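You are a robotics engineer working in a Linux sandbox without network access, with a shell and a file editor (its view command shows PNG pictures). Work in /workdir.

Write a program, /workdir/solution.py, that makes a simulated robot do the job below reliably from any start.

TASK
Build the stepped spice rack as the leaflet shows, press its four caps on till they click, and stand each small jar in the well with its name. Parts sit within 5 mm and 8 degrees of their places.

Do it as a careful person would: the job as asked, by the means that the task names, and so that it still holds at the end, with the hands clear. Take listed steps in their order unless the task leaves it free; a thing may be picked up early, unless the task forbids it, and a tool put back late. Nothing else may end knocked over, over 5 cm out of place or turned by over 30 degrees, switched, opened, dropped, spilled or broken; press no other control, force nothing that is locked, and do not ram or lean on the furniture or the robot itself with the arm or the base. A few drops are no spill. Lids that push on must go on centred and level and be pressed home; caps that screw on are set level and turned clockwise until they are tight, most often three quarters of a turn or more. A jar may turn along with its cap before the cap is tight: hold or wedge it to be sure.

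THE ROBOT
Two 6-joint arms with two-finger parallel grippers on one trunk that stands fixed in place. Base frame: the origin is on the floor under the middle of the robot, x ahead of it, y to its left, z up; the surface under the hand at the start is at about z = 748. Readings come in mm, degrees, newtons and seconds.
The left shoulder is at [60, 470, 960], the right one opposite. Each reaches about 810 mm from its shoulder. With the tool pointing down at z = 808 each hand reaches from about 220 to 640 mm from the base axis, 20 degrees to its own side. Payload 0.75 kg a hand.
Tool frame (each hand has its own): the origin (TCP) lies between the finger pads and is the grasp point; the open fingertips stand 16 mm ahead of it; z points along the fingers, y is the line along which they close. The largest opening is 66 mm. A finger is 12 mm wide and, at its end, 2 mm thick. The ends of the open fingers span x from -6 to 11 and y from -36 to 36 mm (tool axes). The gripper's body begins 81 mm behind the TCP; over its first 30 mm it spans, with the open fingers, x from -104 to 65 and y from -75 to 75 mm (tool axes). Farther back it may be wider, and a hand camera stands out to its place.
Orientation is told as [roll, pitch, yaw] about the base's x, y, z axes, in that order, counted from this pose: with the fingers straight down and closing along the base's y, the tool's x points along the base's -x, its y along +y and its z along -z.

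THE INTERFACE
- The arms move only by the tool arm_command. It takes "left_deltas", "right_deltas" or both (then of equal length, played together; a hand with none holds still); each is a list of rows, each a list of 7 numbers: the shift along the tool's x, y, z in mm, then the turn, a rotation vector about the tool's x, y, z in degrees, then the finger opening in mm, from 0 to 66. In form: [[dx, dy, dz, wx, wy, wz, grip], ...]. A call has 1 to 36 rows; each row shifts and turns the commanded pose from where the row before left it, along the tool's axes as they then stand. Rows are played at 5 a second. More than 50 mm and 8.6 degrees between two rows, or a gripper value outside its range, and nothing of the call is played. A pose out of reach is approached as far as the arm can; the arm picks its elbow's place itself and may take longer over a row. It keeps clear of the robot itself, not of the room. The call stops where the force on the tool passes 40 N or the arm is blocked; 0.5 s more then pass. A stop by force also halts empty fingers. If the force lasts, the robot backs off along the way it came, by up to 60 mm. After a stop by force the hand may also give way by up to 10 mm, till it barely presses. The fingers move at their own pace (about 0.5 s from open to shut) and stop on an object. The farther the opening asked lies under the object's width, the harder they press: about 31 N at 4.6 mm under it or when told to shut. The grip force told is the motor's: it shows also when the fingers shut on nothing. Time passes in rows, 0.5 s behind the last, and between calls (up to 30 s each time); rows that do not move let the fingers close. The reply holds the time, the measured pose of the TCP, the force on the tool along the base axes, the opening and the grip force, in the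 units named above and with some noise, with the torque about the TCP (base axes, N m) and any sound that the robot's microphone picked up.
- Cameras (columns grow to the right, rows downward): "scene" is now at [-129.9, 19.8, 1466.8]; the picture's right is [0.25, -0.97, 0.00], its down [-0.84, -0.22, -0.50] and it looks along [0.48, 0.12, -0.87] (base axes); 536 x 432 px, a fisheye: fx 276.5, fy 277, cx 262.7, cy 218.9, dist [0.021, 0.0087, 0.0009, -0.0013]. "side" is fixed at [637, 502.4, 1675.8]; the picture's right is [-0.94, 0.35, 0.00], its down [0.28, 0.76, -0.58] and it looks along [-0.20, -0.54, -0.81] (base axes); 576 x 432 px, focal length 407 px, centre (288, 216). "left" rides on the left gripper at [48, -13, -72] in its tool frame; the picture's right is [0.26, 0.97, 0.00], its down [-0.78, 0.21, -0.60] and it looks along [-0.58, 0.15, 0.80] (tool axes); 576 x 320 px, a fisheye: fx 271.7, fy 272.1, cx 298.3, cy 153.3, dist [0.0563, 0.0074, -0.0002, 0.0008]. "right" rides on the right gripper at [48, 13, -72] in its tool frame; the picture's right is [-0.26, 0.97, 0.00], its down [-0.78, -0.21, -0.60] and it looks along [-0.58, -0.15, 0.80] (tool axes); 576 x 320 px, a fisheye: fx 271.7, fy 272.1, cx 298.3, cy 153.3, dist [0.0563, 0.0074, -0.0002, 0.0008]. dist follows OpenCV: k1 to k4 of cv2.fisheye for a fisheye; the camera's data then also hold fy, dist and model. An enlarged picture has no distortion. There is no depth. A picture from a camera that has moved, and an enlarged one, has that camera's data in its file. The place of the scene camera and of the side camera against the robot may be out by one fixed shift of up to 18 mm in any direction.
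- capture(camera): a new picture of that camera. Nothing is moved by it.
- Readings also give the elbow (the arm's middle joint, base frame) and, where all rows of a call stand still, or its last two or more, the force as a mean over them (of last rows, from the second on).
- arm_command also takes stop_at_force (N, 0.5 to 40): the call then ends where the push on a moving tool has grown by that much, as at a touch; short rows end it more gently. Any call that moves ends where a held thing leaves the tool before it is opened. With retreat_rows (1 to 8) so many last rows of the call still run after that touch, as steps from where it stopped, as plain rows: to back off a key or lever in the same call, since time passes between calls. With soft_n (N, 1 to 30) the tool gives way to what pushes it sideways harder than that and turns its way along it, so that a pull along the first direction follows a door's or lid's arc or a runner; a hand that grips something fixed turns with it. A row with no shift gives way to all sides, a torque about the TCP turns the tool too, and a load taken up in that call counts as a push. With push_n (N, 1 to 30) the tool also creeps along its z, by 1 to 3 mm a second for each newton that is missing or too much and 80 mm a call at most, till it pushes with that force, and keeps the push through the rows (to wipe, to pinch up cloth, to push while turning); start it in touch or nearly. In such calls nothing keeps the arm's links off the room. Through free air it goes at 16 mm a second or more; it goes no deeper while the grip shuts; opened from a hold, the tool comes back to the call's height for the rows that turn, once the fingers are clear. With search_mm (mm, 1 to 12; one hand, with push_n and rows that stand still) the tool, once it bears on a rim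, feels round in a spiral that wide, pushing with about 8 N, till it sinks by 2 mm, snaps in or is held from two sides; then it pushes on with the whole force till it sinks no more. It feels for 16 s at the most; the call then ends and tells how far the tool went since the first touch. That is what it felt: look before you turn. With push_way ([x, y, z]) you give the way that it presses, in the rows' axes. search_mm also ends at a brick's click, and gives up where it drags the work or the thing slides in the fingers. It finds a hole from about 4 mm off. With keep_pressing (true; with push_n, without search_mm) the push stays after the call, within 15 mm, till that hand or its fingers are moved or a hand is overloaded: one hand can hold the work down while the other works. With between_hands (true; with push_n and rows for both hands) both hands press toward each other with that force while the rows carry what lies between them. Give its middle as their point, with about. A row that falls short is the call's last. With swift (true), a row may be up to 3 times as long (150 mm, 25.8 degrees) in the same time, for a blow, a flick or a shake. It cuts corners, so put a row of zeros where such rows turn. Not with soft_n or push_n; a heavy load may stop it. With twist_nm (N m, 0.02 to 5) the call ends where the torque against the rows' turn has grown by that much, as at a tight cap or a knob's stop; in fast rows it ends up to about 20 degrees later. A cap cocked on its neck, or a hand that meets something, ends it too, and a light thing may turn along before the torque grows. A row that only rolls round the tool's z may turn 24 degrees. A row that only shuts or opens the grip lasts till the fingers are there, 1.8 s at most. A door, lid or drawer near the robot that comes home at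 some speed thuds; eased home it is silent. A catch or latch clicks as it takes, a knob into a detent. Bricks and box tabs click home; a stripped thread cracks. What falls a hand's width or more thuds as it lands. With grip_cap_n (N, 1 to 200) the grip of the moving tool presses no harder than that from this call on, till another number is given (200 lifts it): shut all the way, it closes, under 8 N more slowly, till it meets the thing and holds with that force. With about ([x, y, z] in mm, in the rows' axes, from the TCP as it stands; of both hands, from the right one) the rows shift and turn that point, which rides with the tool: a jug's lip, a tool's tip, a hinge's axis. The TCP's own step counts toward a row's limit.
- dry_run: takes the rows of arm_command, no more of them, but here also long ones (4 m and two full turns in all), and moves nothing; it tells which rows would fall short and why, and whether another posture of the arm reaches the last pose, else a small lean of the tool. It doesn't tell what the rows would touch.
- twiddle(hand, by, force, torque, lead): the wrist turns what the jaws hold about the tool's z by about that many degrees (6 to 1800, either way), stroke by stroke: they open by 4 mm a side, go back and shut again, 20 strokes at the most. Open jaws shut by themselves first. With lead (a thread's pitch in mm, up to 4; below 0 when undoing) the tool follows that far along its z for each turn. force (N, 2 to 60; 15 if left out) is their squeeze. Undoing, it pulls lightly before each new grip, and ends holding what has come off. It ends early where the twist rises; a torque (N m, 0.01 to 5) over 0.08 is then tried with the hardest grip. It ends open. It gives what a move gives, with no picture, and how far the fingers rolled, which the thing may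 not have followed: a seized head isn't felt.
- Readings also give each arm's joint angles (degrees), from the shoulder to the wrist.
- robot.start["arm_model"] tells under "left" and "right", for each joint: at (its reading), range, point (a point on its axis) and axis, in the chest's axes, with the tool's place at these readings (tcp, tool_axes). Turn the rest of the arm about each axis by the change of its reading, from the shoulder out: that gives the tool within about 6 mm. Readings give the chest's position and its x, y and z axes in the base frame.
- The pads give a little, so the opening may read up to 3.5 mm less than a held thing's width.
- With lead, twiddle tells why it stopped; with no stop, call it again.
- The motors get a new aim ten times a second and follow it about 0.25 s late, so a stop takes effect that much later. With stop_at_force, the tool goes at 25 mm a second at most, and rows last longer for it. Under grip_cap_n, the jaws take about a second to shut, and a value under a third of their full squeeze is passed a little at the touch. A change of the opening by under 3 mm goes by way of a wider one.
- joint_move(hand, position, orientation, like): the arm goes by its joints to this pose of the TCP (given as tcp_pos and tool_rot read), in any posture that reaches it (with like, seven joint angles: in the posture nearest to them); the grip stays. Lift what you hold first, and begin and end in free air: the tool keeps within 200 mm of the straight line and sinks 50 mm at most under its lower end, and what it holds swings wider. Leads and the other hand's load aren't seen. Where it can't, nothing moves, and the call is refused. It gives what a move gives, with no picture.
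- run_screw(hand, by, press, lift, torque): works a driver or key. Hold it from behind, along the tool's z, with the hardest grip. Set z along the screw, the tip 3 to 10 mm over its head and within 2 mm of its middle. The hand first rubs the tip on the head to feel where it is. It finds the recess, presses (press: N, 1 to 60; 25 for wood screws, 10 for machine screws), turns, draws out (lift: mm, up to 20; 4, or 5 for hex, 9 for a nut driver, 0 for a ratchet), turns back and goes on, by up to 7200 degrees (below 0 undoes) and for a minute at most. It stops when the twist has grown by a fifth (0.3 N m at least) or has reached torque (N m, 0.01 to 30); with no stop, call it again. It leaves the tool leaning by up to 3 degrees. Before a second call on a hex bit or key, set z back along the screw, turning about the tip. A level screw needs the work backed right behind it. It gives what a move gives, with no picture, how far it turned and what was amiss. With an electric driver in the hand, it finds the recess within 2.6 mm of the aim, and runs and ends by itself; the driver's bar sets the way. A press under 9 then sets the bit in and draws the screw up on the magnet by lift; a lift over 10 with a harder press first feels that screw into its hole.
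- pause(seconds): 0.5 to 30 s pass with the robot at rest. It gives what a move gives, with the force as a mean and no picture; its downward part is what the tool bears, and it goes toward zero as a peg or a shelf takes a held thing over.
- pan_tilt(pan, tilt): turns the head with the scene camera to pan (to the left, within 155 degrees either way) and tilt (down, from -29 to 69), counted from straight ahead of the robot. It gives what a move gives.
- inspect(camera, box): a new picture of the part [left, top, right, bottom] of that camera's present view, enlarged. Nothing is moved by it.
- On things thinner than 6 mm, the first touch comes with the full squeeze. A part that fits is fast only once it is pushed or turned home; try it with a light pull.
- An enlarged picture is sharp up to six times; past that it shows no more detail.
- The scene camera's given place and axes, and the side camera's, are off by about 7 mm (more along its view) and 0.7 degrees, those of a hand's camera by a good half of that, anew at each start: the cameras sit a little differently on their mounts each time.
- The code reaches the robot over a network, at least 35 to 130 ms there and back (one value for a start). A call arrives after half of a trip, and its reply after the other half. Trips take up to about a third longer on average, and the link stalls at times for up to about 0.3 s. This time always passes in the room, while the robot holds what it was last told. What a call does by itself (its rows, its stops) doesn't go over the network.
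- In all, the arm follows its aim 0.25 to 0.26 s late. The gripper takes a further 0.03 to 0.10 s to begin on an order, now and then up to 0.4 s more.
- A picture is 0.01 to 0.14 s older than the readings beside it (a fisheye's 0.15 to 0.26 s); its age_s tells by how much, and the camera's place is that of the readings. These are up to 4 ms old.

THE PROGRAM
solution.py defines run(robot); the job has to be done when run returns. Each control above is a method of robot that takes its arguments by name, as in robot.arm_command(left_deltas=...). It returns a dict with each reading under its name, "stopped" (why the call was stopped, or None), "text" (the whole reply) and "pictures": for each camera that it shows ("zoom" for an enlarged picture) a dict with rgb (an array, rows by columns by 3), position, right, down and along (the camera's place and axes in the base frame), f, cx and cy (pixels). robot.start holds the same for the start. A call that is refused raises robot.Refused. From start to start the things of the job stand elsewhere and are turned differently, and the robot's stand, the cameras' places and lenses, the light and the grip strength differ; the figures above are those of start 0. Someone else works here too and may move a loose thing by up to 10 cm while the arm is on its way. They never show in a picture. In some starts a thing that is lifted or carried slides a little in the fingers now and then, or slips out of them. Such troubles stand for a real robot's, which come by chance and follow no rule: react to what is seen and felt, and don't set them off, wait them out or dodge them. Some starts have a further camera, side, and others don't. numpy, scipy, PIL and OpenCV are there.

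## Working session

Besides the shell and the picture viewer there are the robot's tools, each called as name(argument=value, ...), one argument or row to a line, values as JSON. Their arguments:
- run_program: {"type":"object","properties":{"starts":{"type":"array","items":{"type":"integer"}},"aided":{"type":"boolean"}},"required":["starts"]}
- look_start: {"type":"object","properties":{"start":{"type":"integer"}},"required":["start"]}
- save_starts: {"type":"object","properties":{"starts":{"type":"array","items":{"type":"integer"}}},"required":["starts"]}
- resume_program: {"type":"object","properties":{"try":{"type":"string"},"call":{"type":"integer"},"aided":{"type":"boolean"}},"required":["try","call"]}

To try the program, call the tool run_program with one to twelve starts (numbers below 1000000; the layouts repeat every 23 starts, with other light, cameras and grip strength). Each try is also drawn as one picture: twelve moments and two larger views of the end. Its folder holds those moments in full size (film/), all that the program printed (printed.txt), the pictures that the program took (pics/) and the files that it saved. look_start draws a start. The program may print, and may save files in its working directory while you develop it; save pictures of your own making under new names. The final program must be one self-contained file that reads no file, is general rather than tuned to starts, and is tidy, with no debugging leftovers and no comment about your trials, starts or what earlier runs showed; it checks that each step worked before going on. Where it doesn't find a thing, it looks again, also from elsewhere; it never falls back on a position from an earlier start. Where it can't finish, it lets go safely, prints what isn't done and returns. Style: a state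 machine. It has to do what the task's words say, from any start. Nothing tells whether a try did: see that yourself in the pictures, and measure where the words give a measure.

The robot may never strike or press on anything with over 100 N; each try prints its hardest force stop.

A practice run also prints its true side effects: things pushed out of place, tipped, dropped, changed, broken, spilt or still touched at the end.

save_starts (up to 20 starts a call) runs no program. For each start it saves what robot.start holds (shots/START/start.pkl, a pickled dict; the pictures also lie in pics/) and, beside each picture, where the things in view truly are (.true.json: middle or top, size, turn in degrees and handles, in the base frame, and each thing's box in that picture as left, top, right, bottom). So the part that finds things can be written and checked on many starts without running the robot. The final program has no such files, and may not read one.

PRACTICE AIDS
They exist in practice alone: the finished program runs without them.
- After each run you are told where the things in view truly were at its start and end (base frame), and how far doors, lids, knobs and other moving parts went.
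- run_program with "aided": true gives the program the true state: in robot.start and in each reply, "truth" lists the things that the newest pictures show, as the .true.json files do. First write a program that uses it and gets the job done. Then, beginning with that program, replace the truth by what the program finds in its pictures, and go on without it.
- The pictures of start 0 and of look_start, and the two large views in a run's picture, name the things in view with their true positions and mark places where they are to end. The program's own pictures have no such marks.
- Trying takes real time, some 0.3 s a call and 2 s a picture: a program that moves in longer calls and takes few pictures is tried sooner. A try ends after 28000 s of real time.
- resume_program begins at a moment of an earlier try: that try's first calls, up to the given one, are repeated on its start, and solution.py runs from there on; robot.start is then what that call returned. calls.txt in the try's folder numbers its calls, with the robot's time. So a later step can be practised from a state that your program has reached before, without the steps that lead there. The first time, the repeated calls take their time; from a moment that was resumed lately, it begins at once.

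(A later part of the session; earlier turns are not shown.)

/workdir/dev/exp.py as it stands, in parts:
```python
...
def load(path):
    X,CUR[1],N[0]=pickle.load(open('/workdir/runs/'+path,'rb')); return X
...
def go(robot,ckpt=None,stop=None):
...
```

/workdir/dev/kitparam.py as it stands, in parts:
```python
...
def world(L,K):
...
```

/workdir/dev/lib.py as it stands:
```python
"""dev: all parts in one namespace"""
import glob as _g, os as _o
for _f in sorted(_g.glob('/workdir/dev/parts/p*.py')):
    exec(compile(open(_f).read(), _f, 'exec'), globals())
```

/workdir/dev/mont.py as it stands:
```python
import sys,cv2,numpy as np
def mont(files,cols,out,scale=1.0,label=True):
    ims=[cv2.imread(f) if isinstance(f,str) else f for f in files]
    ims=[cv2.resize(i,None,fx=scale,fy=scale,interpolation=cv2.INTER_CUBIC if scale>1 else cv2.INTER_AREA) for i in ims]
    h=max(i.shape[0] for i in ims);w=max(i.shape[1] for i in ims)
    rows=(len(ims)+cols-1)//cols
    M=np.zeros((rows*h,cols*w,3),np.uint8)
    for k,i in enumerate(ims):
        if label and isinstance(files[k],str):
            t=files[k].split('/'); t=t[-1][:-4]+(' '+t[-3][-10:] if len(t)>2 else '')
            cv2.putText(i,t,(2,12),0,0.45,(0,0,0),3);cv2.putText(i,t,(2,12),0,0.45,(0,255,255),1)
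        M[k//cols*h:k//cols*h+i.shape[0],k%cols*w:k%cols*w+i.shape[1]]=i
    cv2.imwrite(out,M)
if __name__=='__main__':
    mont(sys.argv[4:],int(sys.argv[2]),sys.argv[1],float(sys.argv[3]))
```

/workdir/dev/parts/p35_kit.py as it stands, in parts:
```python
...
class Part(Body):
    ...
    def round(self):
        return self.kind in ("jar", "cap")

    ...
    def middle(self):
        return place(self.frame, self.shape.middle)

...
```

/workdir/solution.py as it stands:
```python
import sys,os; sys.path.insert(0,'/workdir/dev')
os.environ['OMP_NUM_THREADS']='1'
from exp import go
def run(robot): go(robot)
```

run_program(
  starts=[4,6,18],
)

```text
start 4: the program ran to its end; ended at 431 s after 213 calls; force stops 0; side effects: none; picture: runs/023_start4/film.png
truly, at the start (base frame, mm): spice rack plinth middle [500.0, 90.0, 770.0], turned -90.0 degrees; stepped side middle [335.0, 180.0, 822.0], turned -180.0 degrees; stepped side middle [335.0, 0.0, 822.0], turned -180.0 degrees; small salt jar middle [354.0, -260.0, 795.0], turned -175.0 degrees; small paprika jar middle [365.0, -188.0, 795.0], turned -171.0 degrees; small dill jar middle [446.0, -400.0, 768.0], turned 1.0 degrees; small turmeric jar middle [657.0, -243.0, 783.0], turned -159.0 degrees; small pepper jar middle [372.0, -48.0, 795.0], turned -90.0 degrees; light jar shelf middle [440.0, 360.0, 767.0], turned 0.0 degrees; small cinnamon jar middle [526.0, -272.0, 795.0], turned 155.0 degrees; small poppy jar middle [289.0, -78.0, 795.0], turned -144.0 degrees; small curry jar middle [498.0, -122.0, 795.0], turned -130.0 degrees; small sumac jar middle [298.0, -231.0, 795.0], turned 4.0 degrees; small rose jar middle [361.0, -394.0, 768.0], turned -1.0 degrees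; dark jar shelf middle [477.0, 532.0, 765.0], turned 173.0 degrees; notched rail middle [440.0, 293.0, 770.0], turned 0.0 degrees
truly, at the end (base frame, mm): spice rack plinth middle [500.0, 90.0, 770.0], turned -90.0 degrees; stepped side middle [500.0, 235.0, 830.0], turned -90.0 degrees; stepped side middle [499.0, -55.0, 830.0], turned -90.0 degrees; small salt jar middle [354.0, -260.0, 795.0], turned -175.0 degrees; small paprika jar middle [365.0, -188.0, 795.0], turned -171.0 degrees; small dill jar middle [446.0, -400.0, 768.0], turned 1.0 degrees; small turmeric jar middle [657.0, -243.0, 783.0], turned -159.0 degrees; small pepper jar middle [372.0, -48.0, 795.0], turned -90.0 degrees; light jar shelf middle [457.0, 91.0, 805.0], turned -90.0 degrees; small cinnamon jar middle [526.0, -272.0, 795.0], turned 155.0 degrees; small poppy jar middle [289.0, -78.0, 795.0], turned -144.0 degrees; small curry jar middle [498.0, -122.0, 795.0], turned -130.0 degrees; small sumac jar middle [298.0, -231.0, 795.0], turned 4.0 degrees; small rose jar middle [361.0, -394.0, 768.0], turned -1.0 degrees; dark jar shelf middle [521.0, 91.0, 853.0], turned -90.0 degrees; notched rail middle [440.0, 293.0, 770.0], turned 0.0 degrees
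Not done: right cap of the light shelf, left cap of the dark shelf, right cap of the dark shelf, rail, rose jar, sumac jar, curry jar, poppy jar, cinnamon jar, pepper jar, turmeric jar, dill jar, paprika jar, salt jar

start 6: the program ran to its end; ended at 276 s after 108 calls; force stops 0; side effects: none; picture: runs/023_start6/film.png
truly, at the start (base frame, mm): spice rack plinth middle [500.0, 90.0, 770.0], turned -90.0 degrees; stepped side middle [335.0, 180.0, 822.0], turned -180.0 degrees; stepped side middle [335.0, 0.0, 822.0], turned -180.0 degrees; small salt jar middle [278.0, -91.0, 795.0], turned 69.0 degrees; small paprika jar middle [348.0, -388.0, 768.0], turned 180.0 degrees; small dill jar middle [526.0, -109.0, 795.0], turned 169.0 degrees; small turmeric jar middle [433.0, -209.0, 795.0], turned -115.0 degrees; small pepper jar middle [277.0, 47.0, 795.0], turned -84.0 degrees; light jar shelf middle [440.0, 360.0, 767.0], turned 0.0 degrees; small cinnamon jar middle [535.0, -403.0, 768.0], turned -4.0 degrees; small poppy jar middle [678.0, -215.0, 768.0], turned -91.0 degrees; small curry jar middle [437.0, -384.0, 783.0], turned 68.0 degrees; small sumac jar middle [531.0, -198.0, 795.0], turned 129.0 degrees; small rose jar middle [646.0, -281.0, 783.0], turned -78.0 degrees; dark jar shelf middle [441.0, 497.0, 767.0], turned -3.0 degrees; notched rail middle [440.0, 293.0, 770.0], turned 0.0 degrees
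truly, at the end (base frame, mm): spice rack plinth middle [500.0, 90.0, 770.0], turned -90.0 degrees; stepped side middle [499.0, 235.0, 830.0], turned -90.0 degrees; stepped side middle [500.0, -53.0, 836.0], turned -90.0 degrees; small salt jar middle [278.0, -91.0, 795.0], turned 70.0 degrees; small paprika jar middle [348.0, -388.0, 768.0], turned 180.0 degrees; small dill jar middle [526.0, -109.0, 795.0], turned 169.0 degrees; small turmeric jar middle [433.0, -209.0, 795.0], turned -115.0 degrees; small pepper jar middle [277.0, 47.0, 795.0], turned -84.0 degrees; light jar shelf middle [440.0, 360.0, 767.0], turned 0.0 degrees; small cinnamon jar middle [535.0, -403.0, 768.0], turned -4.0 degrees; small poppy jar middle [678.0, -215.0, 768.0], turned -91.0 degrees; small curry jar middle [437.0, -384.0, 783.0], turned 68.0 degrees; small sumac jar middle [531.0, -198.0, 795.0], turned 129.0 degrees; small rose jar middle [646.0, -281.0, 783.0], turned -78.0 degrees; dark jar shelf middle [441.0, 497.0, 767.0], turned -3.0 degrees; notched rail middle [440.0, 293.0, 770.0], turned 0.0 degrees
Not done: right side, light shelf, dark shelf, left cap of the light shelf, right cap of the light shelf, left cap of the dark shelf, right cap of the dark shelf, rail, rose jar, sumac jar, curry jar, poppy jar, cinnamon jar, pepper jar, turmeric jar, dill jar, paprika jar, salt jar

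start 18: the program ran to its end; ended at 603 s after 334 calls; force stops 0; side effects: none; picture: runs/023_start18/film.png
truly, at the start (base frame, mm): spice rack plinth middle [500.0, 90.0, 770.0], turned -90.0 degrees; stepped side middle [335.0, 180.0, 822.0], turned -180.0 degrees; stepped side middle [335.0, 0.0, 822.0], turned -180.0 degrees; small salt jar middle [552.0, -277.0, 795.0], turned -138.0 degrees; small paprika jar middle [429.0, -388.0, 783.0], turned -170.0 degrees; small dill jar middle [501.0, -212.0, 795.0], turned 164.0 degrees; small turmeric jar middle [285.0, -56.0, 795.0], turned -132.0 degrees; small pepper jar middle [368.0, -321.0, 795.0], turned -9.0 degrees; light jar shelf middle [440.0, 360.0, 767.0], turned 0.0 degrees; small cinnamon jar middle [518.0, -114.0, 795.0], turned -39.0 degrees; small poppy jar middle [655.0, -264.0, 783.0], turned -163.0 degrees; small curry jar middle [291.0, 36.0, 795.0], turned 19.0 degrees; small sumac jar middle [359.0, -262.0, 795.0], turned 103.0 degrees; small rose jar middle [288.0, -179.0, 795.0], turned -121.0 degrees; dark jar shelf middle [438.0, 526.0, 766.0], turned 143.0 degrees; notched rail middle [440.0, 293.0, 770.0], turned 0.0 degrees
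truly, at the end (base frame, mm): spice rack plinth middle [498.0, 91.0, 770.0], turned -89.0 degrees; stepped side middle [497.0, 236.0, 830.0], turned -89.0 degrees; stepped side middle [499.0, -54.0, 830.0], turned -89.0 degrees; small salt jar middle [552.0, -277.0, 795.0], turned -138.0 degrees; small paprika jar middle [429.0, -388.0, 783.0], turned -170.0 degrees; small dill jar middle [501.0, -212.0, 795.0], turned 164.0 degrees; small turmeric jar middle [285.0, -56.0, 795.0], turned -132.0 degrees; small pepper jar middle [368.0, -321.0, 795.0], turned -9.0 degrees; light jar shelf middle [456.0, 90.0, 805.0], turned -89.0 degrees; small cinnamon jar middle [518.0, -114.0, 795.0], turned -39.0 degrees; small poppy jar middle [655.0, -264.0, 783.0], turned -163.0 degrees; small curry jar middle [291.0, 36.0, 795.0], turned 19.0 degrees; small sumac jar middle [359.0, -262.0, 795.0], turned 103.0 degrees; small rose jar middle [288.0, -179.0, 795.0], turned -121.0 degrees; dark jar shelf middle [519.0, 91.0, 853.0], turned -90.0 degrees; notched rail middle [440.0, 293.0, 770.0], turned 0.0 degrees
Not done: right cap of the dark shelf, rail, rose jar, sumac jar, curry jar, poppy jar, cinnamon jar, pepper jar, turmeric jar, dill jar, paprika jar, salt jar
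```

```bash
cd /workdir; sed -n '/^front/,$p' runs/023_start4/log.txt | cut -c1-260
```

```text
front [0.33 0.4  0.49]
missing {}
[choose call 49 t 139 cpu 99]
STEP left side cost 5.0 [('left', 483.0, 232.0)] grasp [20.  0. 58.] tilt 0
[fetch call 49 t 139 cpu 99]
   look 17 sup 0.85 544 | side 0.89 208 w0.79 (0.3 -0.1 0.2 0 -0.2 0) | cam (-1.6 -0.5 -0.5 -0.1 -0.3 0)
   look 18 sup 0.79 144 | side 0.76 90 w0.52 (0.2 -0.8 -0.1 0 0 -0.4) | cam (-0.1 -0.5 0.1 0.3 0.1 0.1)
  before closing [ 1.05 -0.9  -0.53 -0.17  0.03 -0.38]
  width 8.8
[carry call 58 t 187 cpu 100]
[insert call 59 t 191 cpu 100]
   look 19 sup 0.94 470 | side 0.95 109 w0.81 (-0.1 1.2 0 -0.2 -0.1 0) | plinth 0.96 79 w0.87 (-0.1 0 0 0 0 0) | cam (1.2 0.6 0.4 -0.3 0 0)
   look 20 sup 0.94 471 | side 0.94 107 w0.89 (-0.1 -0.1 0.2 0.1 0 0) | plinth 0.87 72 w0.69 (-0.1 -0.2 0 0 0 -0.1) | cam (0.4 0 0.1 0 0 0)
  hover miss [[-1.1, 0.89, -1.0], [-1.03, 1.06, -0.57]]
   look 21 sup 0.94 472 | side 0.92 105 w0.65 (0 0.1 0.1 0.1 0 0.1) | plinth 0.88 73 w0.72 (0 0.1 0 0 0 0) | cam (-0.5 0.1 0.2 -0.1 -0.1 -0.1)
  hover miss [[0.26, -0.12, 0.84], [0.3, -0.4, 0.35]]
  felt [[0.6, -0.2, 0.6], [0.6, -0.0, 0.0]]
   look 22 sup 0.93 441 | side 0.93 79 w0.67 (0.4 0.4 0.1 0.1 -0.4 -0.2) | plinth 0.83 76 w0.64 (0.2 -0.1 0 0 0 0.1) | cam (-0.2 -0.3 0.6 -0.1 0 0)
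  IN? [[0.6, -0.4, 1.2], [0.6, 0.5, 0.0]]
[release call 70 t 207 cpu 111]
   look 23 sup 0.90 541 | side 0.87 144 w0.72 (-0.7 0.3 0.8 0.1 -0.3 -0.2) | plinth 0.85 88 w0.74 (0.1 0.1 0 0 0 0.1) | cam (-0.5 0.1 -0.6 0.1 0 -0.1)
  STAYS [[-0.3, -0.2, 1.1], [-0.3, 0.6, 0.4]]
[choose call 75 t 216 cpu 112]
STEP right side cost 9.4 [('right', 482.0, -58.0)] grasp [-0.  0. 73.] tilt 10
[fetch call 75 t 216 cpu 112]
   look 24 sup 0.86 382 | side 0.92 135 w0.88 (0.3 0 -0.4 0 0.1 -0.1) | cam (0.4 1.3 0.1 -0.1 0.2 0.1)
     near pepper 0.00 of 4 [0. 0. 0.]
   look 25 sup 0.79 107 | side 0.78 54 w0.58 (-0.4 -1.2 0.1 0 0 0.5) | cam (0.2 -0.6 0.1 0.2 0.1 0.1)
  before closing [2.07 1.73 0.83 0.54 0.06 0.57]
  width 9.1
[carry call 84 t 236 cpu 113]
[insert call 85 t 241 cpu 113]
   look 26 sup 0.87 325 | side 0.78 63 w0.67 (-1.2 -0.1 0.1 -0.2 0.4 0.1) | plinth 0.99 73 w0.95 (-0.5 0.1 0 0 0 -0.1) | cam (1.0 0.8 0.2 -0.1 -0.1 -0.2)
   look 27 sup 0.85 322 | side 0.78 64 w0.75 (0 0 0.1 0.1 0.1 0) | plinth 0.94 76 w0.81 (0 0.2 0 0 0 0.1) | cam (-0.2 -0.1 -0.6 0 -0.1 -0.1)
  hover miss [[-0.19, -1.38, -2.04], [-0.12, -0.92, -1.68]]
   look 28 sup 0.89 321 | side 0.91 74 w0.89 (0.1 0 0.2 -0.1 0.2 0) | plinth 0.92 61 w0.82 (-0.2 -0.1 0 0 0 0.1) | cam (0.4 0.1 -0.1 -0.1 0 0)
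  hover miss [[1.53, 1.43, 2.35], [1.57, 1.64, 1.79]]
   look 29 sup 0.86 325 | side 0.81 65 w0.76 (-0.1 0 0 -0.1 0 0) | plinth 0.91 74 w0.81 (0.4 -0.1 0 0 0 -0.3) | cam (-0.4 -0.2 0.3 0.1 -0.1 0)
  hover miss [[0.3, 0.52, -1.57], [0.35, -0.24, -1.75]]
  felt [[3.6, 1.7, 12.4], [3.6, 1.8, 9.9]]
   look 30 sup 0.88 296 | side 0.91 52 w0.76 (-0.3 0 0.5 0.2 1.7 0.2) | plinth 0.97 62 w0.91 (-0.4 0.2 0 0 0 0.3) | cam (0 0.1 -0.6 -0.1 0.1 0.1)
  IN? [[1.5, 1.6, 9.4], [1.5, 1.8, 11.4]]
[insert call 100 t 260 cpu 117]
   look 31 sup 0.85 324 | side 0.76 59 w0.56 (0 0.1 0.1 -0.2 -0.2 -0.2) | plinth 0.95 76 w0.84 (0.2 0.1 0 0 0 -0.1) | cam (0.3 -0.2 0.1 0 0 0)
   look 32 sup 0.86 324 | side 0.82 66 w0.76 (0 0 0 0 0 0) | plinth 0.94 75 w0.83 (0.1 -0.6 0 0 0 -0.1) | cam (-0.1 0.5 0 0 0 0)
  hover miss [[0.44, 0.22, -1.21], [0.49, 0.31, -1.24]]
  felt [[-0.2, 0.3, -0.0], [-0.2, 0.4, -0.1]]
   look 33 sup 0.86 291 | side 0.80 44 w0.70 (-0.1 0 0.3 0.6 0.4 -0.1) | plinth 0.97 64 w0.93 (0.1 0.1 0 0 0 0.1) | cam (-0.1 -0.5 -0.3 0 -0.1 0)
  IN? [[-0.7, -0.5, -0.8], [-0.7, 0.2, -0.2]]
[release call 108 t 272 cpu 121]
   look 34 sup 0.85 373 | side 0.78 80 w0.72 (-1.0 0 0.1 -0.3 0.1 -0.3) | plinth 0.93 76 w0.82 (0.1 -0.1 0 0 0 -0.1) | cam (-0.1 0.1 0 0.1 0 0)
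  STAYS [[-0.9, -0.5, 0.0], [-0.9, -0.1, 0.2]]
[choose call 113 t 276 cpu 121]
STEP light shelf cost 5.1 [('left', 439.0, 87.0)] grasp [ 0. -4. 19.] tilt 0
[fetch call 113 t 276 cpu 122]
   look 35 sup 0.93 596 | light shelf 0.95 190 w0.89 (0.4 0.2 -0.5 0 -0.1 0) | cam (0.7 0.1 -0.9 0.1 -0.1 0)
     near rail 0.82 of 28 [-0.1  -0.02 -0.01]
   look 36 sup 0.92 152 | light shelf 0.93 128 w0.85 (-0.2 0.1 0.2 0 0 0) | cam (0.1 0 0.1 0.1 0 0.1)
  before closing [-0.01  0.35  0.23 -0.16 -0.03  0.11]
  width 55.4
[carry call 122 t 295 cpu 123]
[insert call 123 t 300 cpu 123]
   look 37 sup 0.92 759 | light shelf 0.99 268 w0.97 (0.8 0.1 0.3 0 0.1 0.1) | plinth 0.94 191 w0.87 (-0.2 -0.1 0 0 0 -0.1) | side 0.97 38 w0.92 (-0.4 0.4 0 -0.1 0 0) | side 0.94 68 w0.91 (-0.5 -0.1 0 -0.1 0 0) | cam (-1.1 -0.3 0.1 0.1 -0.2 0.1)
   look 38 sup 0.92 697 | light shelf 0.99 266 w0.96 (0 0 0 0 0 0) | plinth 0.89 176 w0.87 (0 0 0 0 0 0) | side 1.00 26 w1.00 (-0.5 0.4 0 -0.2 0 -0.1) | side 0.91 60 w0.86 (-0.7 -0.1 0 -0.1 0 -0.1) | cam (-0.2 -0.1 0.2 0 0 0)
  hover miss [[-0.69, 0.46, -0.88], [-0.79, 1.07, 0.32]]
   look 39 sup 0.92 693 | light shelf 0.98 264 w0.94 (0 0 0 0 0 0) | plinth 0.89 176 w0.88 (-0.2 0 0 0 0 -0.1) | side 1.00 24 w1.00 (-0.5 0.4 0 -0.3 0 0) | side 0.89 59 w0.86 (-0.5 -0.1 0 -0.1 0 0) | cam (0.3 -0.3 -0.2 0.1 0 0.1)
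  hover miss [[-0.61, 0.93, -0.66], [0.05, 1.57, -1.77]]
   look 40 sup 0.92 693 | light shelf 0.99 265 w0.97 (0 0 0 0 0 0) | plinth 0.89 174 w0.88 (0.2 0 0 0 0 0.1) | side 1.00 21 w1.00 (-0.4 0.4 0 -0.2 0 -0.1) | side 0.90 60 w0.86 (-0.8 -0.1 0 -0.1 0 -0.1) | cam (-0.3 0.3 0.2 0 0 -0.1)
  hover miss [[-0.55, 0.56, -1.8], [-1.45, 1.2, -2.32]]
   look 41 sup 0.92 690 | light shelf 0.99 264 w0.97 (0 0 0 0 0 0) | plinth 0.89 173 w0.87 (0 0.1 0 0 0 0) | side 1.00 23 w1.00 (-0.5 0.4 0 -0.2 0 -0.1) | side 0.90 60 w0.86 (-0.7 -0.1 0 -0.1 0 -0.1) | cam (0.1 -0.2 -0.1 0 0 0)
  hover miss [[-1.52, 0.81, -0.97], [-1.26, 1.44, -1.95]]
  felt [[0.3, -0.6, -0.4], [0.6, 0.0, 0.4]]
   look 42 sup 0.91 714 | light shelf 1.00 253 w0.98 (0 0 -0.1 0.2 0 -0.1) | plinth 0.92 191 w0.90 (0.1 0.1 0 0 0 0) | side 0.93 25 w0.86 (-0.6 0.1 0 -0.2 0 0) | side 0.91 70 w0.88 (-0.8 -0.1 0 -0.1 0 -0.1) | cam (0.2 0.1 0.3 0 0 0)
  IN? [[0.4, 0.5, 0.3], [-0.4, 0.8, 0.2]]
[release call 140 t 320 cpu 132]
   look 43 sup 0.90 816 | light shelf 1.00 260 w1.00 (0 0.6 0.4 0.1 -0.1 -0.1) | plinth 0.91 233 w0.89 (0 0 0 0 0 0) | side 0.96 46 w0.91 (-0.6 0.1 0 -0.3 0 0) | side 0.84 79 w0.82 (-0.7 -0.1 0 -0.2 0 -0.1) | cam (-0.1 -0.2 -0.1 0 0.1 0)
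  STAYS [[0.3, 0.4, 0.6], [-0.3, 0.7, 0.2]]
[choose call 145 t 326 cpu 133]
STEP dark shelf cost 5.7 [('left', 503.0, 87.0)] grasp [ 0. 44. 19.] tilt 0
[fetch call 145 t 326 cpu 133]
   look 44 sup 0.94 283 | dark shelf 0.93 214 w0.85 (-0.1 0.2 0.7 -0.2 0.1 0.1) | cam (0.2 0.4 0.6 0 0 -0.1)
   look 45 sup 0.89 108 | dark shelf 0.89 108 w0.74 (0.2 -0.1 0 0 0 0) | cam (-0.1 0 0.1 -0.1 0 0)
  before closing [-0.47  0.81  0.    0.06 -0.26 -0.06]
  width 55.7
[carry call 153 t 340 cpu 134]
[insert call 154 t 344 cpu 135]
   look 46 sup 0.93 772 | dark shelf 0.94 241 w0.77 (-0.8 0.1 0.5 0.3 1.0 0.2) | plinth 0.94 341 w0.89 (-0.4 0.5 0 0 0 -0.2) | side 0.89 48 w0.84 (-0.4 -0.1 0 -0.2 0 0.1) | side 0.78 28 w0.77 (-0.2 -0.4 0 0 0 0) | cam (0.4 -0.1 -0.7 0 0.2 -0.1)
   look 47 sup 0.93 767 | dark shelf 0.94 243 w0.79 (0.1 0 0 0 0 0) | plinth 0.94 351 w0.87 (0 0 0 0 0 0) | side 0.88 60 w0.79 (-0.4 -0.1 0 0 0 0.1) | side 0.83 35 w0.83 (0 -0.4 0 0 0 0.1) | cam (0.1 0.1 -0.3 0 0 0)
  hover miss [[1.41, 1.27, -2.43], [0.42, 1.63, -2.65]]
   look 48 sup 0.92 765 | dark shelf 0.93 240 w0.82 (0 0 0.1 0 0 0) | plinth 0.92 357 w0.87 (0 0 0 0 0 0) | side 0.89 57 w0.84 (-0.4 -0.1 0 -0.1 0 0.1) | side 0.79 33 w0.78 (0.1 -0.4 0 0 0 0.1) | cam (-0.2 -0.4 0 0.1 0 0)
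  hover miss [[1.53, 1.03, 1.54], [0.5, 1.47, 0.78]]
   look 49 sup 0.92 759 | dark shelf 0.95 244 w0.79 (0 0 0 0 0.1 0) | plinth 0.93 346 w0.88 (0 0 0 0 0 0) | side 0.87 55 w0.82 (-0.5 -0.1 0 -0.1 0 0.1) | side 0.81 34 w0.81 (0 -0.4 0 0 0 0) | cam (0.1 0.1 0.1 0 0 0)
  hover miss [[1.39, 0.66, -0.49], [0.51, 1.08, -1.15]]
   look 50 sup 0.92 753 | dark shelf 0.93 241 w0.78 (0 0 0 0 0 0) | plinth 0.94 346 w0.85 (0 0 0 0 0 0) | side 0.84 53 w0.74 (-0.4 -0.1 0 -0.1 0 0) | side 0.86 36 w0.84 (0 -0.4 0 0 0 0) | cam (0 0 -0.4 0 0 0)
  hover miss [[0.73, 0.56, -1.09], [-0.07, 1.1, -1.87]]
  felt [[-0.6, -0.4, -0.5], [-0.0, 0.1, -0.5]]
   look 51 sup 0.92 773 | dark shelf 0.95 228 w0.79 (0 0 0 -0.2 -0.1 -0.1) | plinth 0.91 366 w0.84 (0 -0.1 0 0 0 0) | side 0.75 52 w0.69 (-0.5 0.1 0 0 0 0.1) | side 0.89 48 w0.86 (0 -0.2 0 0 0 0.1) | cam (0.2 -0.1 0.5 0 0 0.1)
  IN? [[0.3, 0.5, -0.0], [0.5, 0.8, 0.4]]
[release call 171 t 367 cpu 147]
   look 52 sup 0.93 860 | dark shelf 0.98 239 w0.91 (0.3 0.7 0.1 0 -0.1 0.1) | plinth 0.92 419 w0.84 (0.1 0 0 0 0 0) | side 0.82 91 w0.75 (-0.5 0 0 -0.1 0 0.1) | side 0.89 48 w0.86 (-0.1 -0.2 0 0 0 0.1) | cam (-0.1 -0.3 -0.2 0 0 0)
  STAYS [[0.0, 0.5, 0.0], [0.6, 0.8, 0.1]]
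[choose call 176 t 374 cpu 149]
STEP left cap of the light shelf cost 5.4 [('left', 440.0, 233.0)] grasp [ 4.  0. 22.] tilt 0
[fetch call 176 t 374 cpu 150]
   look 53 sup 0.87 54 | cap 0.78 14 w0.68 (-0.2 -0.5 -0.3 0 0 0) | cam (-0.1 0.1 0.8 -0.2 0.1 -0.1)
   look 54 sup 0.93 37 | cap 0.89 16 w0.88 (0.3 -0.2 0 0 0 0) | cam (0.3 -0.1 -0.2 -0.1 0.1 0)
  before closing [-0.81 -0.12 -0.21 -0.16  0.17  0.17]
  width 16.5
[carry call 183 t 386 cpu 150]
[insert call 184 t 390 cpu 151]
   look 55 sup 0.96 94 | cap 0.89 8 w0.71 (0.4 0.5 1.4 -0.1 -3.8 0) | plinth 0.96 66 w0.93 (0.1 0 0 0 0 0.1) | side 0.89 8 w0.86 (-0.6 0 0 0 0 0) | cam (0 0.2 0.1 0.2 0 0.1)
   look 56 sup 1.00 69 | cap 1.00 9 w1.00 (-0.1 0 0 0 0 0) | plinth 1.00 41 w1.00 (-0.2 -0.2 0 0 0 -0.1) | side 0.00 0 w1.00 (0 0 0 0 0 0) | cam (0 -0.3 0 0.1 0.1 0.1)
  hover miss [[-0.92, 0.78, -0.83]]
   look 57 sup 1.00 68 | cap 1.00 9 w1.00 (0 0 0 0 0.1 0) | plinth 1.00 40 w1.00 (-0.2 -0.1 0 0 0 0) | side 0.00 0 w1.00 (0 0 0 0 0 0) | cam (0 -0.2 0 0 0 0)
  hover miss [[-0.21, 0.4, -0.47]]
  felt [[0.3, -0.6, 1.3]]
   look 58 sup 0.98 63 | cap 1.00 9 w1.00 (-0.1 0.1 -0.1 0.3 0.7 0) | plinth 0.97 35 w0.84 (0.2 -0.3 0 0 0 -0.1) | side 0.00 0 w1.00 (0 0 0 0 0 0) | cam (0 0.1 0 0 0 0)
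  IN? [[0.0, -0.1, 1.4]]
[press call 191 t 396 cpu 152]
   TEXT heard: snap
  press 6.0 [[-0.2, -0.4, 0.5]] [ 7.6 -4.4  8.4] 16.5 {}
  press 10.0 [[-0.1, -0.5, 0.4]] [ 6.3 -3.  12.9] 16.5 {}
  press 14.0 [[0.1, -0.5, 0.3]] [ 4.5 -2.8 15.7] 16.5 {}
  press 18.0 [[0.1, -0.4, 0.3]] [ 3.  -2.7 18.6] 16.5 {}
  press 22.0 [[-0.0, -0.3, 0.2]] [ 3.  -1.8 19.7] 16.5 {}
  press 26.0 [[-0.2, -0.1, -0.0]] [ 0.6 -1.  21.8] 16.5 {}
   look 59 sup 0.97 63 | cap 1.00 10 w1.00 (0 0.1 0.8 0.3 -2.9 0) | plinth 0.94 34 w0.82 (-0.1 0.2 0 0 0 -0.1) | side 0.00 0 w1.00 (0 0 0 0 0 0) | cam (0 -0.2 -0.1 0 -0.1 0)
  PRESSED [[-0.1, 0.1, 1.1]]
[release call 199 t 404 cpu 152]
   look 60 sup 0.90 151 | cap 0.67 12 w0.48 (0 0.1 1.2 -0.2 0.3 0) | plinth 0.92 107 w0.90 (0.8 0.4 0 0 0 0.4) | side 0.88 30 w0.80 (-0.4 -0.7 0 0 0 0.2) | cam (-0.2 0 0.1 0 -0.1 0)
  STAYS [[0.7, 0.9, 1.2]]
[choose call 203 t 409 cpu 153]
STEP right cap of the light shelf cost 5.4 [('right', 439.0, -57.0)] grasp [ 2.  0. 23.] tilt 10
[fetch call 203 t 409 cpu 153]
   look 61 sup 0.74 124 | cap 0.79 11 w0.61 (-0.3 0.1 0.2 0 0 0) | cam (-0.7 -0.4 -0.5 -0.2 -0.2 0.2)
     near poppy 0.84 of 19 [0.22 0.21 0.  ]
     near sumac 0.86 of 42 [0.01 0.15 0.  ]
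     near paprika 0.77 of 30 [ 0.18 -0.23  0.  ]
   look 62 sup 0.67 62 | cap 0.94 15 w0.89 (0.1 0.2 -0.1 0 0 0) | cam (-0.1 -0.1 0.2 0.2 0 -0.1)
  before closing [-0.19 -1.51  0.76  0.11 -0.17  0.04]
  width 16.9
[carry call 211 t 428 cpu 154]
[insert call 212 t 430 cpu 154]
   look 63 sup 0.89 140 | cap 1.00 4 w1.00 (1.7 0.3 0.7 -0.2 0.2 0) | plinth 0.95 63 w0.89 (-0.8 0.4 0 0 0 -0.3) | side 0.83 10 w0.74 (0.1 -0.1 0 0.1 0 0) | cam (-0.4 0.8 0.2 -0.1 0.1 0.1)
[recover call 213 t 430 cpu 155]
[finish call 213 t 430 cpu 155]
```

```bash
cd /workdir; cat > dev/lg.sh <<'E'
#!/bin/bash
# short log: lg.sh run_start [from-pattern]
sed -n "/${2:-^front}/,\$p" /workdir/runs/$1/log.txt | grep -vE '^   look|^     near|^\[(fetch|carry|release|choose|press)|  width' | cut -c1-200
E
chmod +x dev/lg.sh; sed -n '/STEP right side/,$p' runs/023_start6/log.txt | cut -c1-220; dev/lg.sh 023_start18; tail -4 runs/023_start18/log.txt; ls -l --time-style=full-iso runs/023_start18/fit0{01,17,40,60,80}.jpg runs/023_start18/solution.py runs/023_start18/film.png| cut -c30-
```

```text
STEP right side cost 9.5 [('right', 503.0, -52.0)] grasp [-0.  0. 73.] tilt 10
[fetch call 81 t 225 cpu 157]
   look 26 sup 0.80 487 | side 0.73 162 w0.55 (-0.2 0 0.5 0 0 -0.1) | cam (-0.7 -0.5 -0.3 -0.1 -0.3 -0.2)
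     near pepper 0.92 of 36 [-0.03 -0.01  0.  ]
   look 27 sup 0.77 184 | side 0.63 59 w0.51 (0.1 0.8 -0.2 0 0 -0.2) | cam (0.2 0.5 -0.3 -0.3 0.2 0.2)
  before closing [-2.16 -1.04  3.18  0.18 -0.63 -0.38]
  width 9.3
[carry call 90 t 247 cpu 158]
[insert call 91 t 252 cpu 159]
   look 28 sup 0.85 425 | side 0.80 73 w0.71 (1.1 -0.3 0.6 0.4 -0.5 -0.2) | plinth 0.98 116 w0.93 (-0.5 0.3 0 0 0 0) | cam (0.2 -0.2 0.3 0.3 -0.2 0)
   look 29 sup 0.85 350 | side 0.76 69 w0.66 (0.1 -0.1 0.2 0.1 0.1 -0.1) | plinth 0.99 100 w0.96 (0.1 0 0 0 0 0.1) | cam (-0.2 -0.5 -0.6 0 -0.1 0.1)
  hover miss [[-0.66, -1.24, -1.31], [-0.61, -1.04, -1.49]]
   look 30 sup 0.85 350 | side 0.75 67 w0.66 (0 0 0.1 0 0 -0.1) | plinth 0.98 99 w0.95 (-0.1 0.1 0 0 0 0) | cam (-0.3 0.2 0 0 -0.1 0)
  hover miss [[0.09, -0.89, -0.66], [0.13, -0.36, -1.1]]
   look 31 sup 0.85 350 | side 0.76 68 w0.67 (0 0 0.1 0 0 0) | plinth 0.99 99 w0.96 (-0.1 0 0 0 0 0) | cam (0 0.1 0 0 0 0)
  hover miss [[0.13, -0.97, -0.75], [0.18, -0.27, -1.08]]
   look 32 sup 0.86 350 | side 0.76 68 w0.67 (0 0 0 0 0 0) | plinth 0.99 99 w0.96 (0 0 0 0 0 0) | cam (0 0 0 0 0 0)
  hover miss [[0.22, -1.05, -0.9], [0.27, -0.26, -1.24]]
  felt [[0.2, 1.8, 6.3], [0.2, 1.1, 5.0]]
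   look 33 sup 0.87 297 | side 0.83 54 w0.65 (0.1 -0.1 0.5 -0.3 -4.0 -0.1) | plinth 0.99 82 w0.95 (0.2 -0.1 0 0 0 0) | cam (-0.3 0.3 0 0 -0.1 0)
  IN? [[4.0, 1.6, 12.7], [4.5, 1.0, 0.6]]
  BUMPED out of reach
[recover call 108 t 276 cpu 171]
[finish call 108 t 276 cpu 171]
front [0.46 0.54]
missing {}
STEP left side cost 5.0 [('left', 528.0, 231.0)] grasp [20.  0. 58.] tilt 0
  before closing [ 0.04  1.05 -1.92 -0.01  0.15 -0.35]
[insert call 55 t 157 cpu 79]
  hover miss [[0.36, -1.04, -0.63], [0.42, -0.69, -0.25]]
  hover miss [[0.07, 0.41, -0.84], [0.12, 0.24, -1.02]]
  felt [[-0.2, 0.7, -0.2], [-0.2, 0.9, 0.0]]
  IN? [[-0.3, -0.6, -0.4], [-0.3, -0.1, -0.1]]
  STAYS [[-0.1, 0.0, 0.9], [-0.1, 0.1, -0.1]]
STEP right side cost 9.9 [('right', 527.0, -59.0)] grasp [-0.  0. 73.] tilt 10
  before closing [-1.93  0.39  0.68  0.2  -0.01 -0.18]
[insert call 81 t 208 cpu 94]
  hover miss [[0.15, 0.64, -1.06], [0.21, 0.45, -0.62]]
  hover miss [[0.48, -1.97, -2.16], [0.54, -0.9, -1.98]]
  hover miss [[0.51, -1.23, -0.8], [0.57, -0.98, -0.73]]
  hover miss [[0.52, -1.11, -0.93], [0.58, -0.81, -0.75]]
  felt [[-0.4, -0.3, -0.7], [-0.4, -0.3, -0.7]]
  IN? [[-1.3, -0.6, -1.0], [-1.3, 0.1, 0.5]]
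  STAYS [[-0.4, -0.2, 1.1], [-0.4, -0.3, -0.0]]
STEP light shelf cost 5.1 [('left', 485.0, 86.0)] grasp [ 0. -2. 21.] tilt 10
  before closing [-1.41 -0.9  -3.61 -0.34 -0.17 -0.38]
[insert call 113 t 259 cpu 107]
  hover miss [[0.51, -1.81, -0.0], [-0.34, -1.6, 0.33]]
  hover miss [[-0.14, -1.56, 0.29], [-0.27, -1.34, 0.21]]
  hover miss [[0.12, -1.3, 0.35], [-0.39, -1.07, 1.33]]
  hover miss [[0.28, -0.32, 1.17], [0.83, -0.13, 1.35]]
  felt [[0.7, 0.2, -0.4], [0.9, 0.4, 0.1]]
  IN? [[-0.2, -0.6, 0.2], [0.9, -0.6, 0.2]]
  STAYS [[0.2, -0.7, -0.1], [0.9, -0.5, -0.0]]
STEP dark shelf cost 5.3 [('left', 548.0, 85.0)] grasp [-0. 21. 21.] tilt 20
  before closing [-0.49 -0.14  1.97 -0.23 -0.1   0.24]
[insert call 146 t 318 cpu 125]
  hover miss [[0.48, -1.58, -0.96], [-0.04, -1.18, 0.42]]
  hover miss [[-0.01, 0.34, -1.55], [-0.1, 0.74, -2.46]]
  hover miss [[-0.85, -0.49, -0.54], [0.52, -0.44, -0.51]]
  felt [[2.4, -11.0, 17.1], [0.3, -10.8, 28.3]]
  IN? [[2.6, -5.9, 24.3], [1.7, -9.3, 24.0]]
[insert call 161 t 340 cpu 134]
  hover miss [[1.34, 0.32, -2.26], [1.36, 0.2, -1.64]]
  hover miss [[-0.05, -0.47, -2.08], [-0.07, -0.37, -1.66]]
  felt [[-1.3, -0.2, -0.2], [-1.4, -0.2, 0.4]]
  IN? [[-0.9, -0.1, 0.2], [-0.9, 0.1, 0.1]]
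  STAYS [[-1.0, -0.6, 0.4], [-0.9, -0.3, 0.2]]
STEP left cap of the light shelf cost 12.4 [('right', 392.0, -49.0), ('left', 485.0, 231.0)] grasp [ 4.  0. 22.] tilt 20
  before closing [-0.63  0.4  -0.42  0.09  0.22 -0.33]
STEP left cap of the light shelf cost 6.7 [('left', 485.0, 231.0)] grasp [ 0.  0. 23.] tilt 20
  before closing [ 0.84 -2.6   0.74  0.23  0.33  0.07]
[insert call 201 t 421 cpu 151]
  hover miss [[0.5, 0.03, -0.49]]
  felt [[1.5, 1.8, -0.9]]
  IN? [[2.9, 1.1, -0.8]]
  press 6.0 [[1.9, 1.4, -1.2]] [11.1 -6.3 -2. ] 17.0 {}
  press 10.0 [[0.2, 1.9, -1.2]] [ 8.8 -4.8 -1.4] 17.0 {}
  press 14.0 [[-0.2, 2.0, -1.4]] [ 9.7 -5.3 -0.5] 17.0 {}
  press 18.0 [[-0.2, 1.9, -1.4]] [ 7.5 -3.2  2.5] 17.0 {}
  press 22.0 [[-0.1, 2.1, -1.6]] [ 4.2 -1.7  5.4] 17.0 {}
   TEXT heard: snap
  press 26.0 [[0.3, 1.7, -2.8]] [-3.6  3.9 13.9] 17.0 {}
   TEXT heard: pop
  PRESSED [[1.9, 0.3, -0.1]]
  STAYS [[0.8, 0.2, -0.6]]
STEP right cap of the light shelf cost 5.4 [('right', 485.0, -60.0)] grasp [ 2.  0. 23.] tilt 10
  before closing [ 0.14  0.05  0.03 -0.01  0.28  0.12]
[lose call 225 t 453 cpu 153]
[search call 225 t 453 cpu 153]
STEP right cap of the light shelf cost 10.3 [('right', 485.0, -60.0)] grasp [ 0.  0. 23.] tilt 20
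  before closing [-0.94 -2.2   0.96 -0.1  -0.06  0.03]
[lose call 244 t 479 cpu 162]
[search call 244 t 479 cpu 162]
STEP right cap of the light shelf cost 6.4 [('right', 485.0, -60.0)] grasp [ 4.  0. 22.] tilt 0
  before closing [ 1.24 -1.58 -0.69  0.13 -0.06  0.33]
[insert call 265 t 510 cpu 169]
  hover miss [[-2.02, 0.62, -0.33]]
  hover miss [[-1.96, -0.61, -0.71]]
  hover miss [[-2.49, -0.0, -1.17]]
  hover miss [[-0.85, -0.6, -0.7]]
  felt [[1.1, -0.5, -0.2]]
  IN? [[-1.3, 0.1, -0.3]]
  press 6.0 [[0.8, 0.4, -0.1]] [-8.8 -8.3  6.5] 17.2 {}
  press 10.0 [[0.6, 0.1, 0.3]] [10.  11.1  4.5] 17.2 {}
  press 14.0 [[0.6, 0.1, -0.3]] [11.3 12.8  5.6] 17.2 {}
   TEXT heard: snap
  press 18.0 [[0.4, -1.0, -1.0]] [ 1.7  1.2 10.8] 17.2 {}
  press 22.0 [[0.4, -0.3, -1.7]] [-5.3 -6.1 15.9] 17.3 {}
  press 26.0 [[0.2, -0.6, -1.8]] [11.8 10.9 13. ] 17.3 {}
  PRESSED [[-0.2, -0.0, -0.5]]
  STAYS [[-0.7, 0.3, -0.0]]
STEP left cap of the dark shelf cost 17.0 [('right', 392.0, 51.0), ('left', 544.0, 230.0)] grasp [ 0.  0. 23.] tilt 0
  before closing [ 0.12  0.61  0.71 -0.17 -0.18 -0.01]
STEP left cap of the dark shelf cost 5.4 [('left', 544.0, 230.0)] grasp [ 4.  0. 22.] tilt 0
  before closing [-1.81 -0.38  1.37 -0.06 -0.16 -0.09]
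[insert call 311 t 582 cpu 179]
  hover miss [[1.16, 0.48, -0.15]]
  hover miss [[-0.18, -1.16, -0.09]]
  hover miss [[-0.27, 0.74, 0.38]]
  hover miss [[0.03, 0.7, -0.1]]
  felt [[0.5, -0.9, 1.6]]
  IN? [[0.7, 0.0, 2.2]]
  press 6.0 [[1.2, -0.4, 1.9]] [-11.8   6.4   5.6] 17.1 {}
   TEXT heard: snap
  press 10.0 [[0.7, 0.5, 1.0]] [ 3.3 -2.1 12.9] 17.1 {}
  press 14.0 [[0.7, 0.2, 0.6]] [-4.1  2.4 14.5] 17.1 {}
  press 18.0 [[0.5, 1.3, -0.8]] [-5.7  3.9 14.8] 17.1 {}
  press 22.0 [[0.5, 1.0, -1.0]] [ 8.4 -3.1 19.4] 17.3 {}
  press 26.0 [[0.6, 1.1, -1.0]] [ 4.6  0.1 23.8] 17.3 {}
   TEXT heard: pop
  PRESSED [[0.7, 0.4, 1.7]]
   TEXT heard: pop
  STAYS [[0.3, 0.6, 0.3]]
[finish call 334 t 602 cpu 181]
   look 91 sup 0.92 160 | cap 0.83 15 w0.72 (1.4 1.6 0.3 0.4 -0.7 0) | plinth 0.95 115 w0.91 (1.0 -0.1 0 0 0 0) | side 0.92 35 w0.83 (0.3 0.1 0 0 0 0.1) | cam (0 0.5 0 0 -0.3 0)
  STAYS [[0.3, 0.6, 0.3]]
[choose call 334 t 602 cpu 181]
[finish call 334 t 602 cpu 181]
589 1970-01-01 00:00:00.000000000 +0000 runs/023_start18/film.png
324 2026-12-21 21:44:10.849955420 +0000 runs/023_start18/fit001.jpg
839 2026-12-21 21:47:04.921266518 +0000 runs/023_start18/fit017.jpg
963 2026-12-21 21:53:30.421595373 +0000 runs/023_start18/fit040.jpg
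560 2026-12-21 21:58:52.436251332 +0000 runs/023_start18/fit060.jpg
343 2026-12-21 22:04:06.900520650 +0000 runs/023_start18/fit080.jpg
128 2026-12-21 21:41:40.274627366 +0000 runs/023_start18/solution.py
```

```bash
cd /workdir; python3 dev/mont.py v/a.jpg 3 1 runs/023_start4/fit0{53,54,55,57,60,62,63}.jpg runs/023_start18/fit0{69,91}.jpg; grep -B3 "^\[lose" runs/023_start18/log.txt | cut -c1-200
```

```text
     near paprika 0.72 of 40 [0.04 0.05 0.  ]
   look 65 sup 0.60 76 | cap 1.00 2 w1.00 (0.4 -0.4 0 0 0 0) | cam (0.4 0 0.2 -0.4 0 0.1)
  before closing [ 0.14  0.05  0.03 -0.01  0.28  0.12]
[lose call 225 t 453 cpu 153]
--
     near cap 0.00 of 5 [0. 0. 0.]
   look 67 sup 0.63 29 | cap 0.29 5 w0.24 (-1.5 -0.2 -0.2 0 0 0) | cam (0 0 0.1 0.2 0 -0.1)
  before closing [-0.94 -2.2   0.96 -0.1  -0.06  0.03]
[lose call 244 t 479 cpu 162]
```

View /workdir/v/a.jpg

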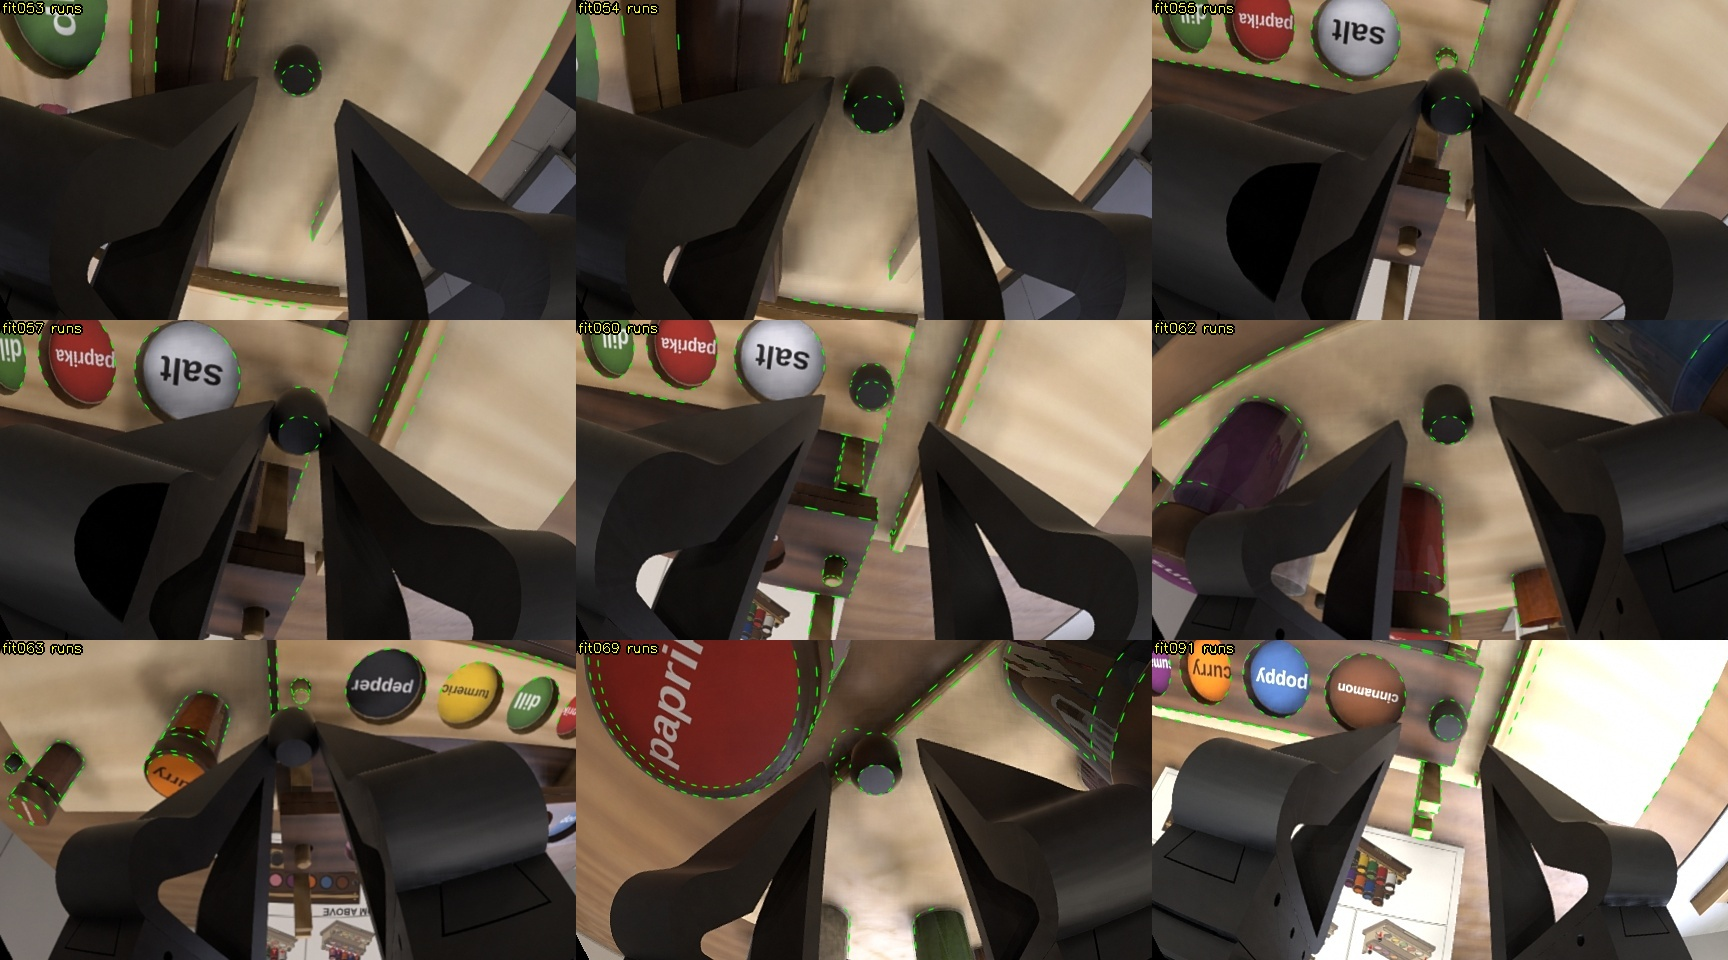

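```bash
cd /workdir
cd dev; cat > t31.py <<'E'
from exp import *
import glob
for r in ('023_start4','023_start6','023_start18'):
    f=sorted(glob.glob(f'/workdir/runs/{r}/ckpt_*.pkl'),key=lambda s:int(s.split('_')[-1][:-4]))
    for g in (f[0],f[-1]):
        B,name=load(g[14:])
        for a in B.world.arms: print(r,a.hand,np.sqrt(a.calibration.covariance.diagonal()[18:]),a.calibration.values[18:])
print({k:(v if k!='text' else '') for k,v in a.reply.items() if k!='pictures'}.keys(), a.reply.get('pictures',{}).keys())
print(a.reply['text'][-600:])
B,name=load('023_start18/ckpt_334.pkl')
print([(p.name,p.middle.round(),p.mounted) for p in B.world.parts if p.kind=='cap'])
E
python3 t31.py; ls -la ../runs/023_start18/ckpt_334.pkl; ls ../runs/023_start18/pics | wc -l
```

```text
023_start4 left [0.47 0.38 1.13 0.06 0.07 0.43] [-6.45  3.65  7.05  0.16 -0.19 -0.15]
023_start4 right [0.62 0.4  1.43 0.06 0.08 0.44] [-2.71  0.02 -2.34  0.21 -0.47 -0.14]
023_start4 left [0.14 0.32 0.71 0.03 0.03 0.43] [-7.8   3.09  9.24  0.08 -0.04 -0.16]
023_start4 right [0.19 0.37 0.63 0.04 0.04 0.43] [-2.55  0.22 -2.88  0.27 -0.54 -0.17]
023_start6 left [0.45 0.38 1.18 0.06 0.07 0.44] [-5.42 -0.09  9.98  0.35 -0.13  0.15]
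023_start6 right [0.63 0.42 1.6  0.06 0.08 0.44] [-0.6  -1.11  3.5   0.18 -0.12  0.01]
023_start6 left [0.25 0.35 0.87 0.04 0.04 0.44] [-6.19 -0.11 11.62  0.38 -0.12  0.16]
023_start6 right [0.2  0.4  0.66 0.04 0.04 0.44] [-0.78 -1.13  3.7   0.11 -0.28  0.03]
023_start18 left [0.64 0.51 1.48 0.08 0.09 0.44] [ 2.24  4.05 -2.74  0.36  0.02 -0.54]
023_start18 right [0.6  0.45 1.38 0.06 0.08 0.43] [ 3.41  0.11  2.23 -0.51 -0.23  0.01]
023_start18 left [0.15 0.39 0.51 0.03 0.04 0.42] [ 1.56  3.51 -6.4   0.08  0.23 -0.5 ]
023_start18 right [0.15 0.4  0.57 0.03 0.03 0.42] [ 2.25  0.29  4.18 -0.57 -0.33  0.14]
dict_keys(['stopped', 'text', 'time_s', 'left_tcp_pos', 'left_tool_rot', 'left_wrist_force', 'left_wrist_torque', 'left_width', 'left_finger_force', 'left_joint angles', 'left_elbow', 'right_tcp_pos', 'right_tool_rot', 'right_wrist_force', 'right_wrist_torque', 'right_width', 'right_finger_force', 'right_joint angles', 'right_elbow', "right joints allow a turn about the tool's z of", 'chest position', 'chest axes', 'head pan, tilt']) dict_keys([])
inger_force: 0.0
left_joint angles: [-70.1, -16.9, 0.0, 100.0, -0.2, 96.6, -10.2]
left_elbow: [48.4, 441.7, 1264.4]
right_tcp_pos: [149.9, -720.6, 1099.1]
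right_tool_rot: [0.0, -0.1, -60.2]
right_wrist_force: [1.9, -7.0, 3.6]
right_wrist_torque: [-0.18, -0.1, 0.03]
right_width: 34.3
right_finger_force: 0.1
right_joint angles: [-70.2, -17.2, 0.0, 100.6, 0.0, 96.6, -10.1]
right_elbow: [48.8, -437.5, 1266.8]
right joints allow a turn about the tool's z of: [180.0, -160.0]
chest position: [0.1, -0.0, 960.0]
chest axes: [[1.0, 0.0, 0.0], [0.0, 1.0, 0.0], [0.0, 0.0, 1.0]]
head pan, tilt: [0.0, 48.0]
[('cap', array([481., 231., 821.]), True), ('cap', array([545., 232., 869.]), True), ('cap', array([ 476., -348.,  757.]), False), ('cap', array([484., -59., 821.]), True)]
-rw-r--r-- 1 agent agent 794136 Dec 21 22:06 ../runs/023_start18/ckpt_334.pkl
318
```

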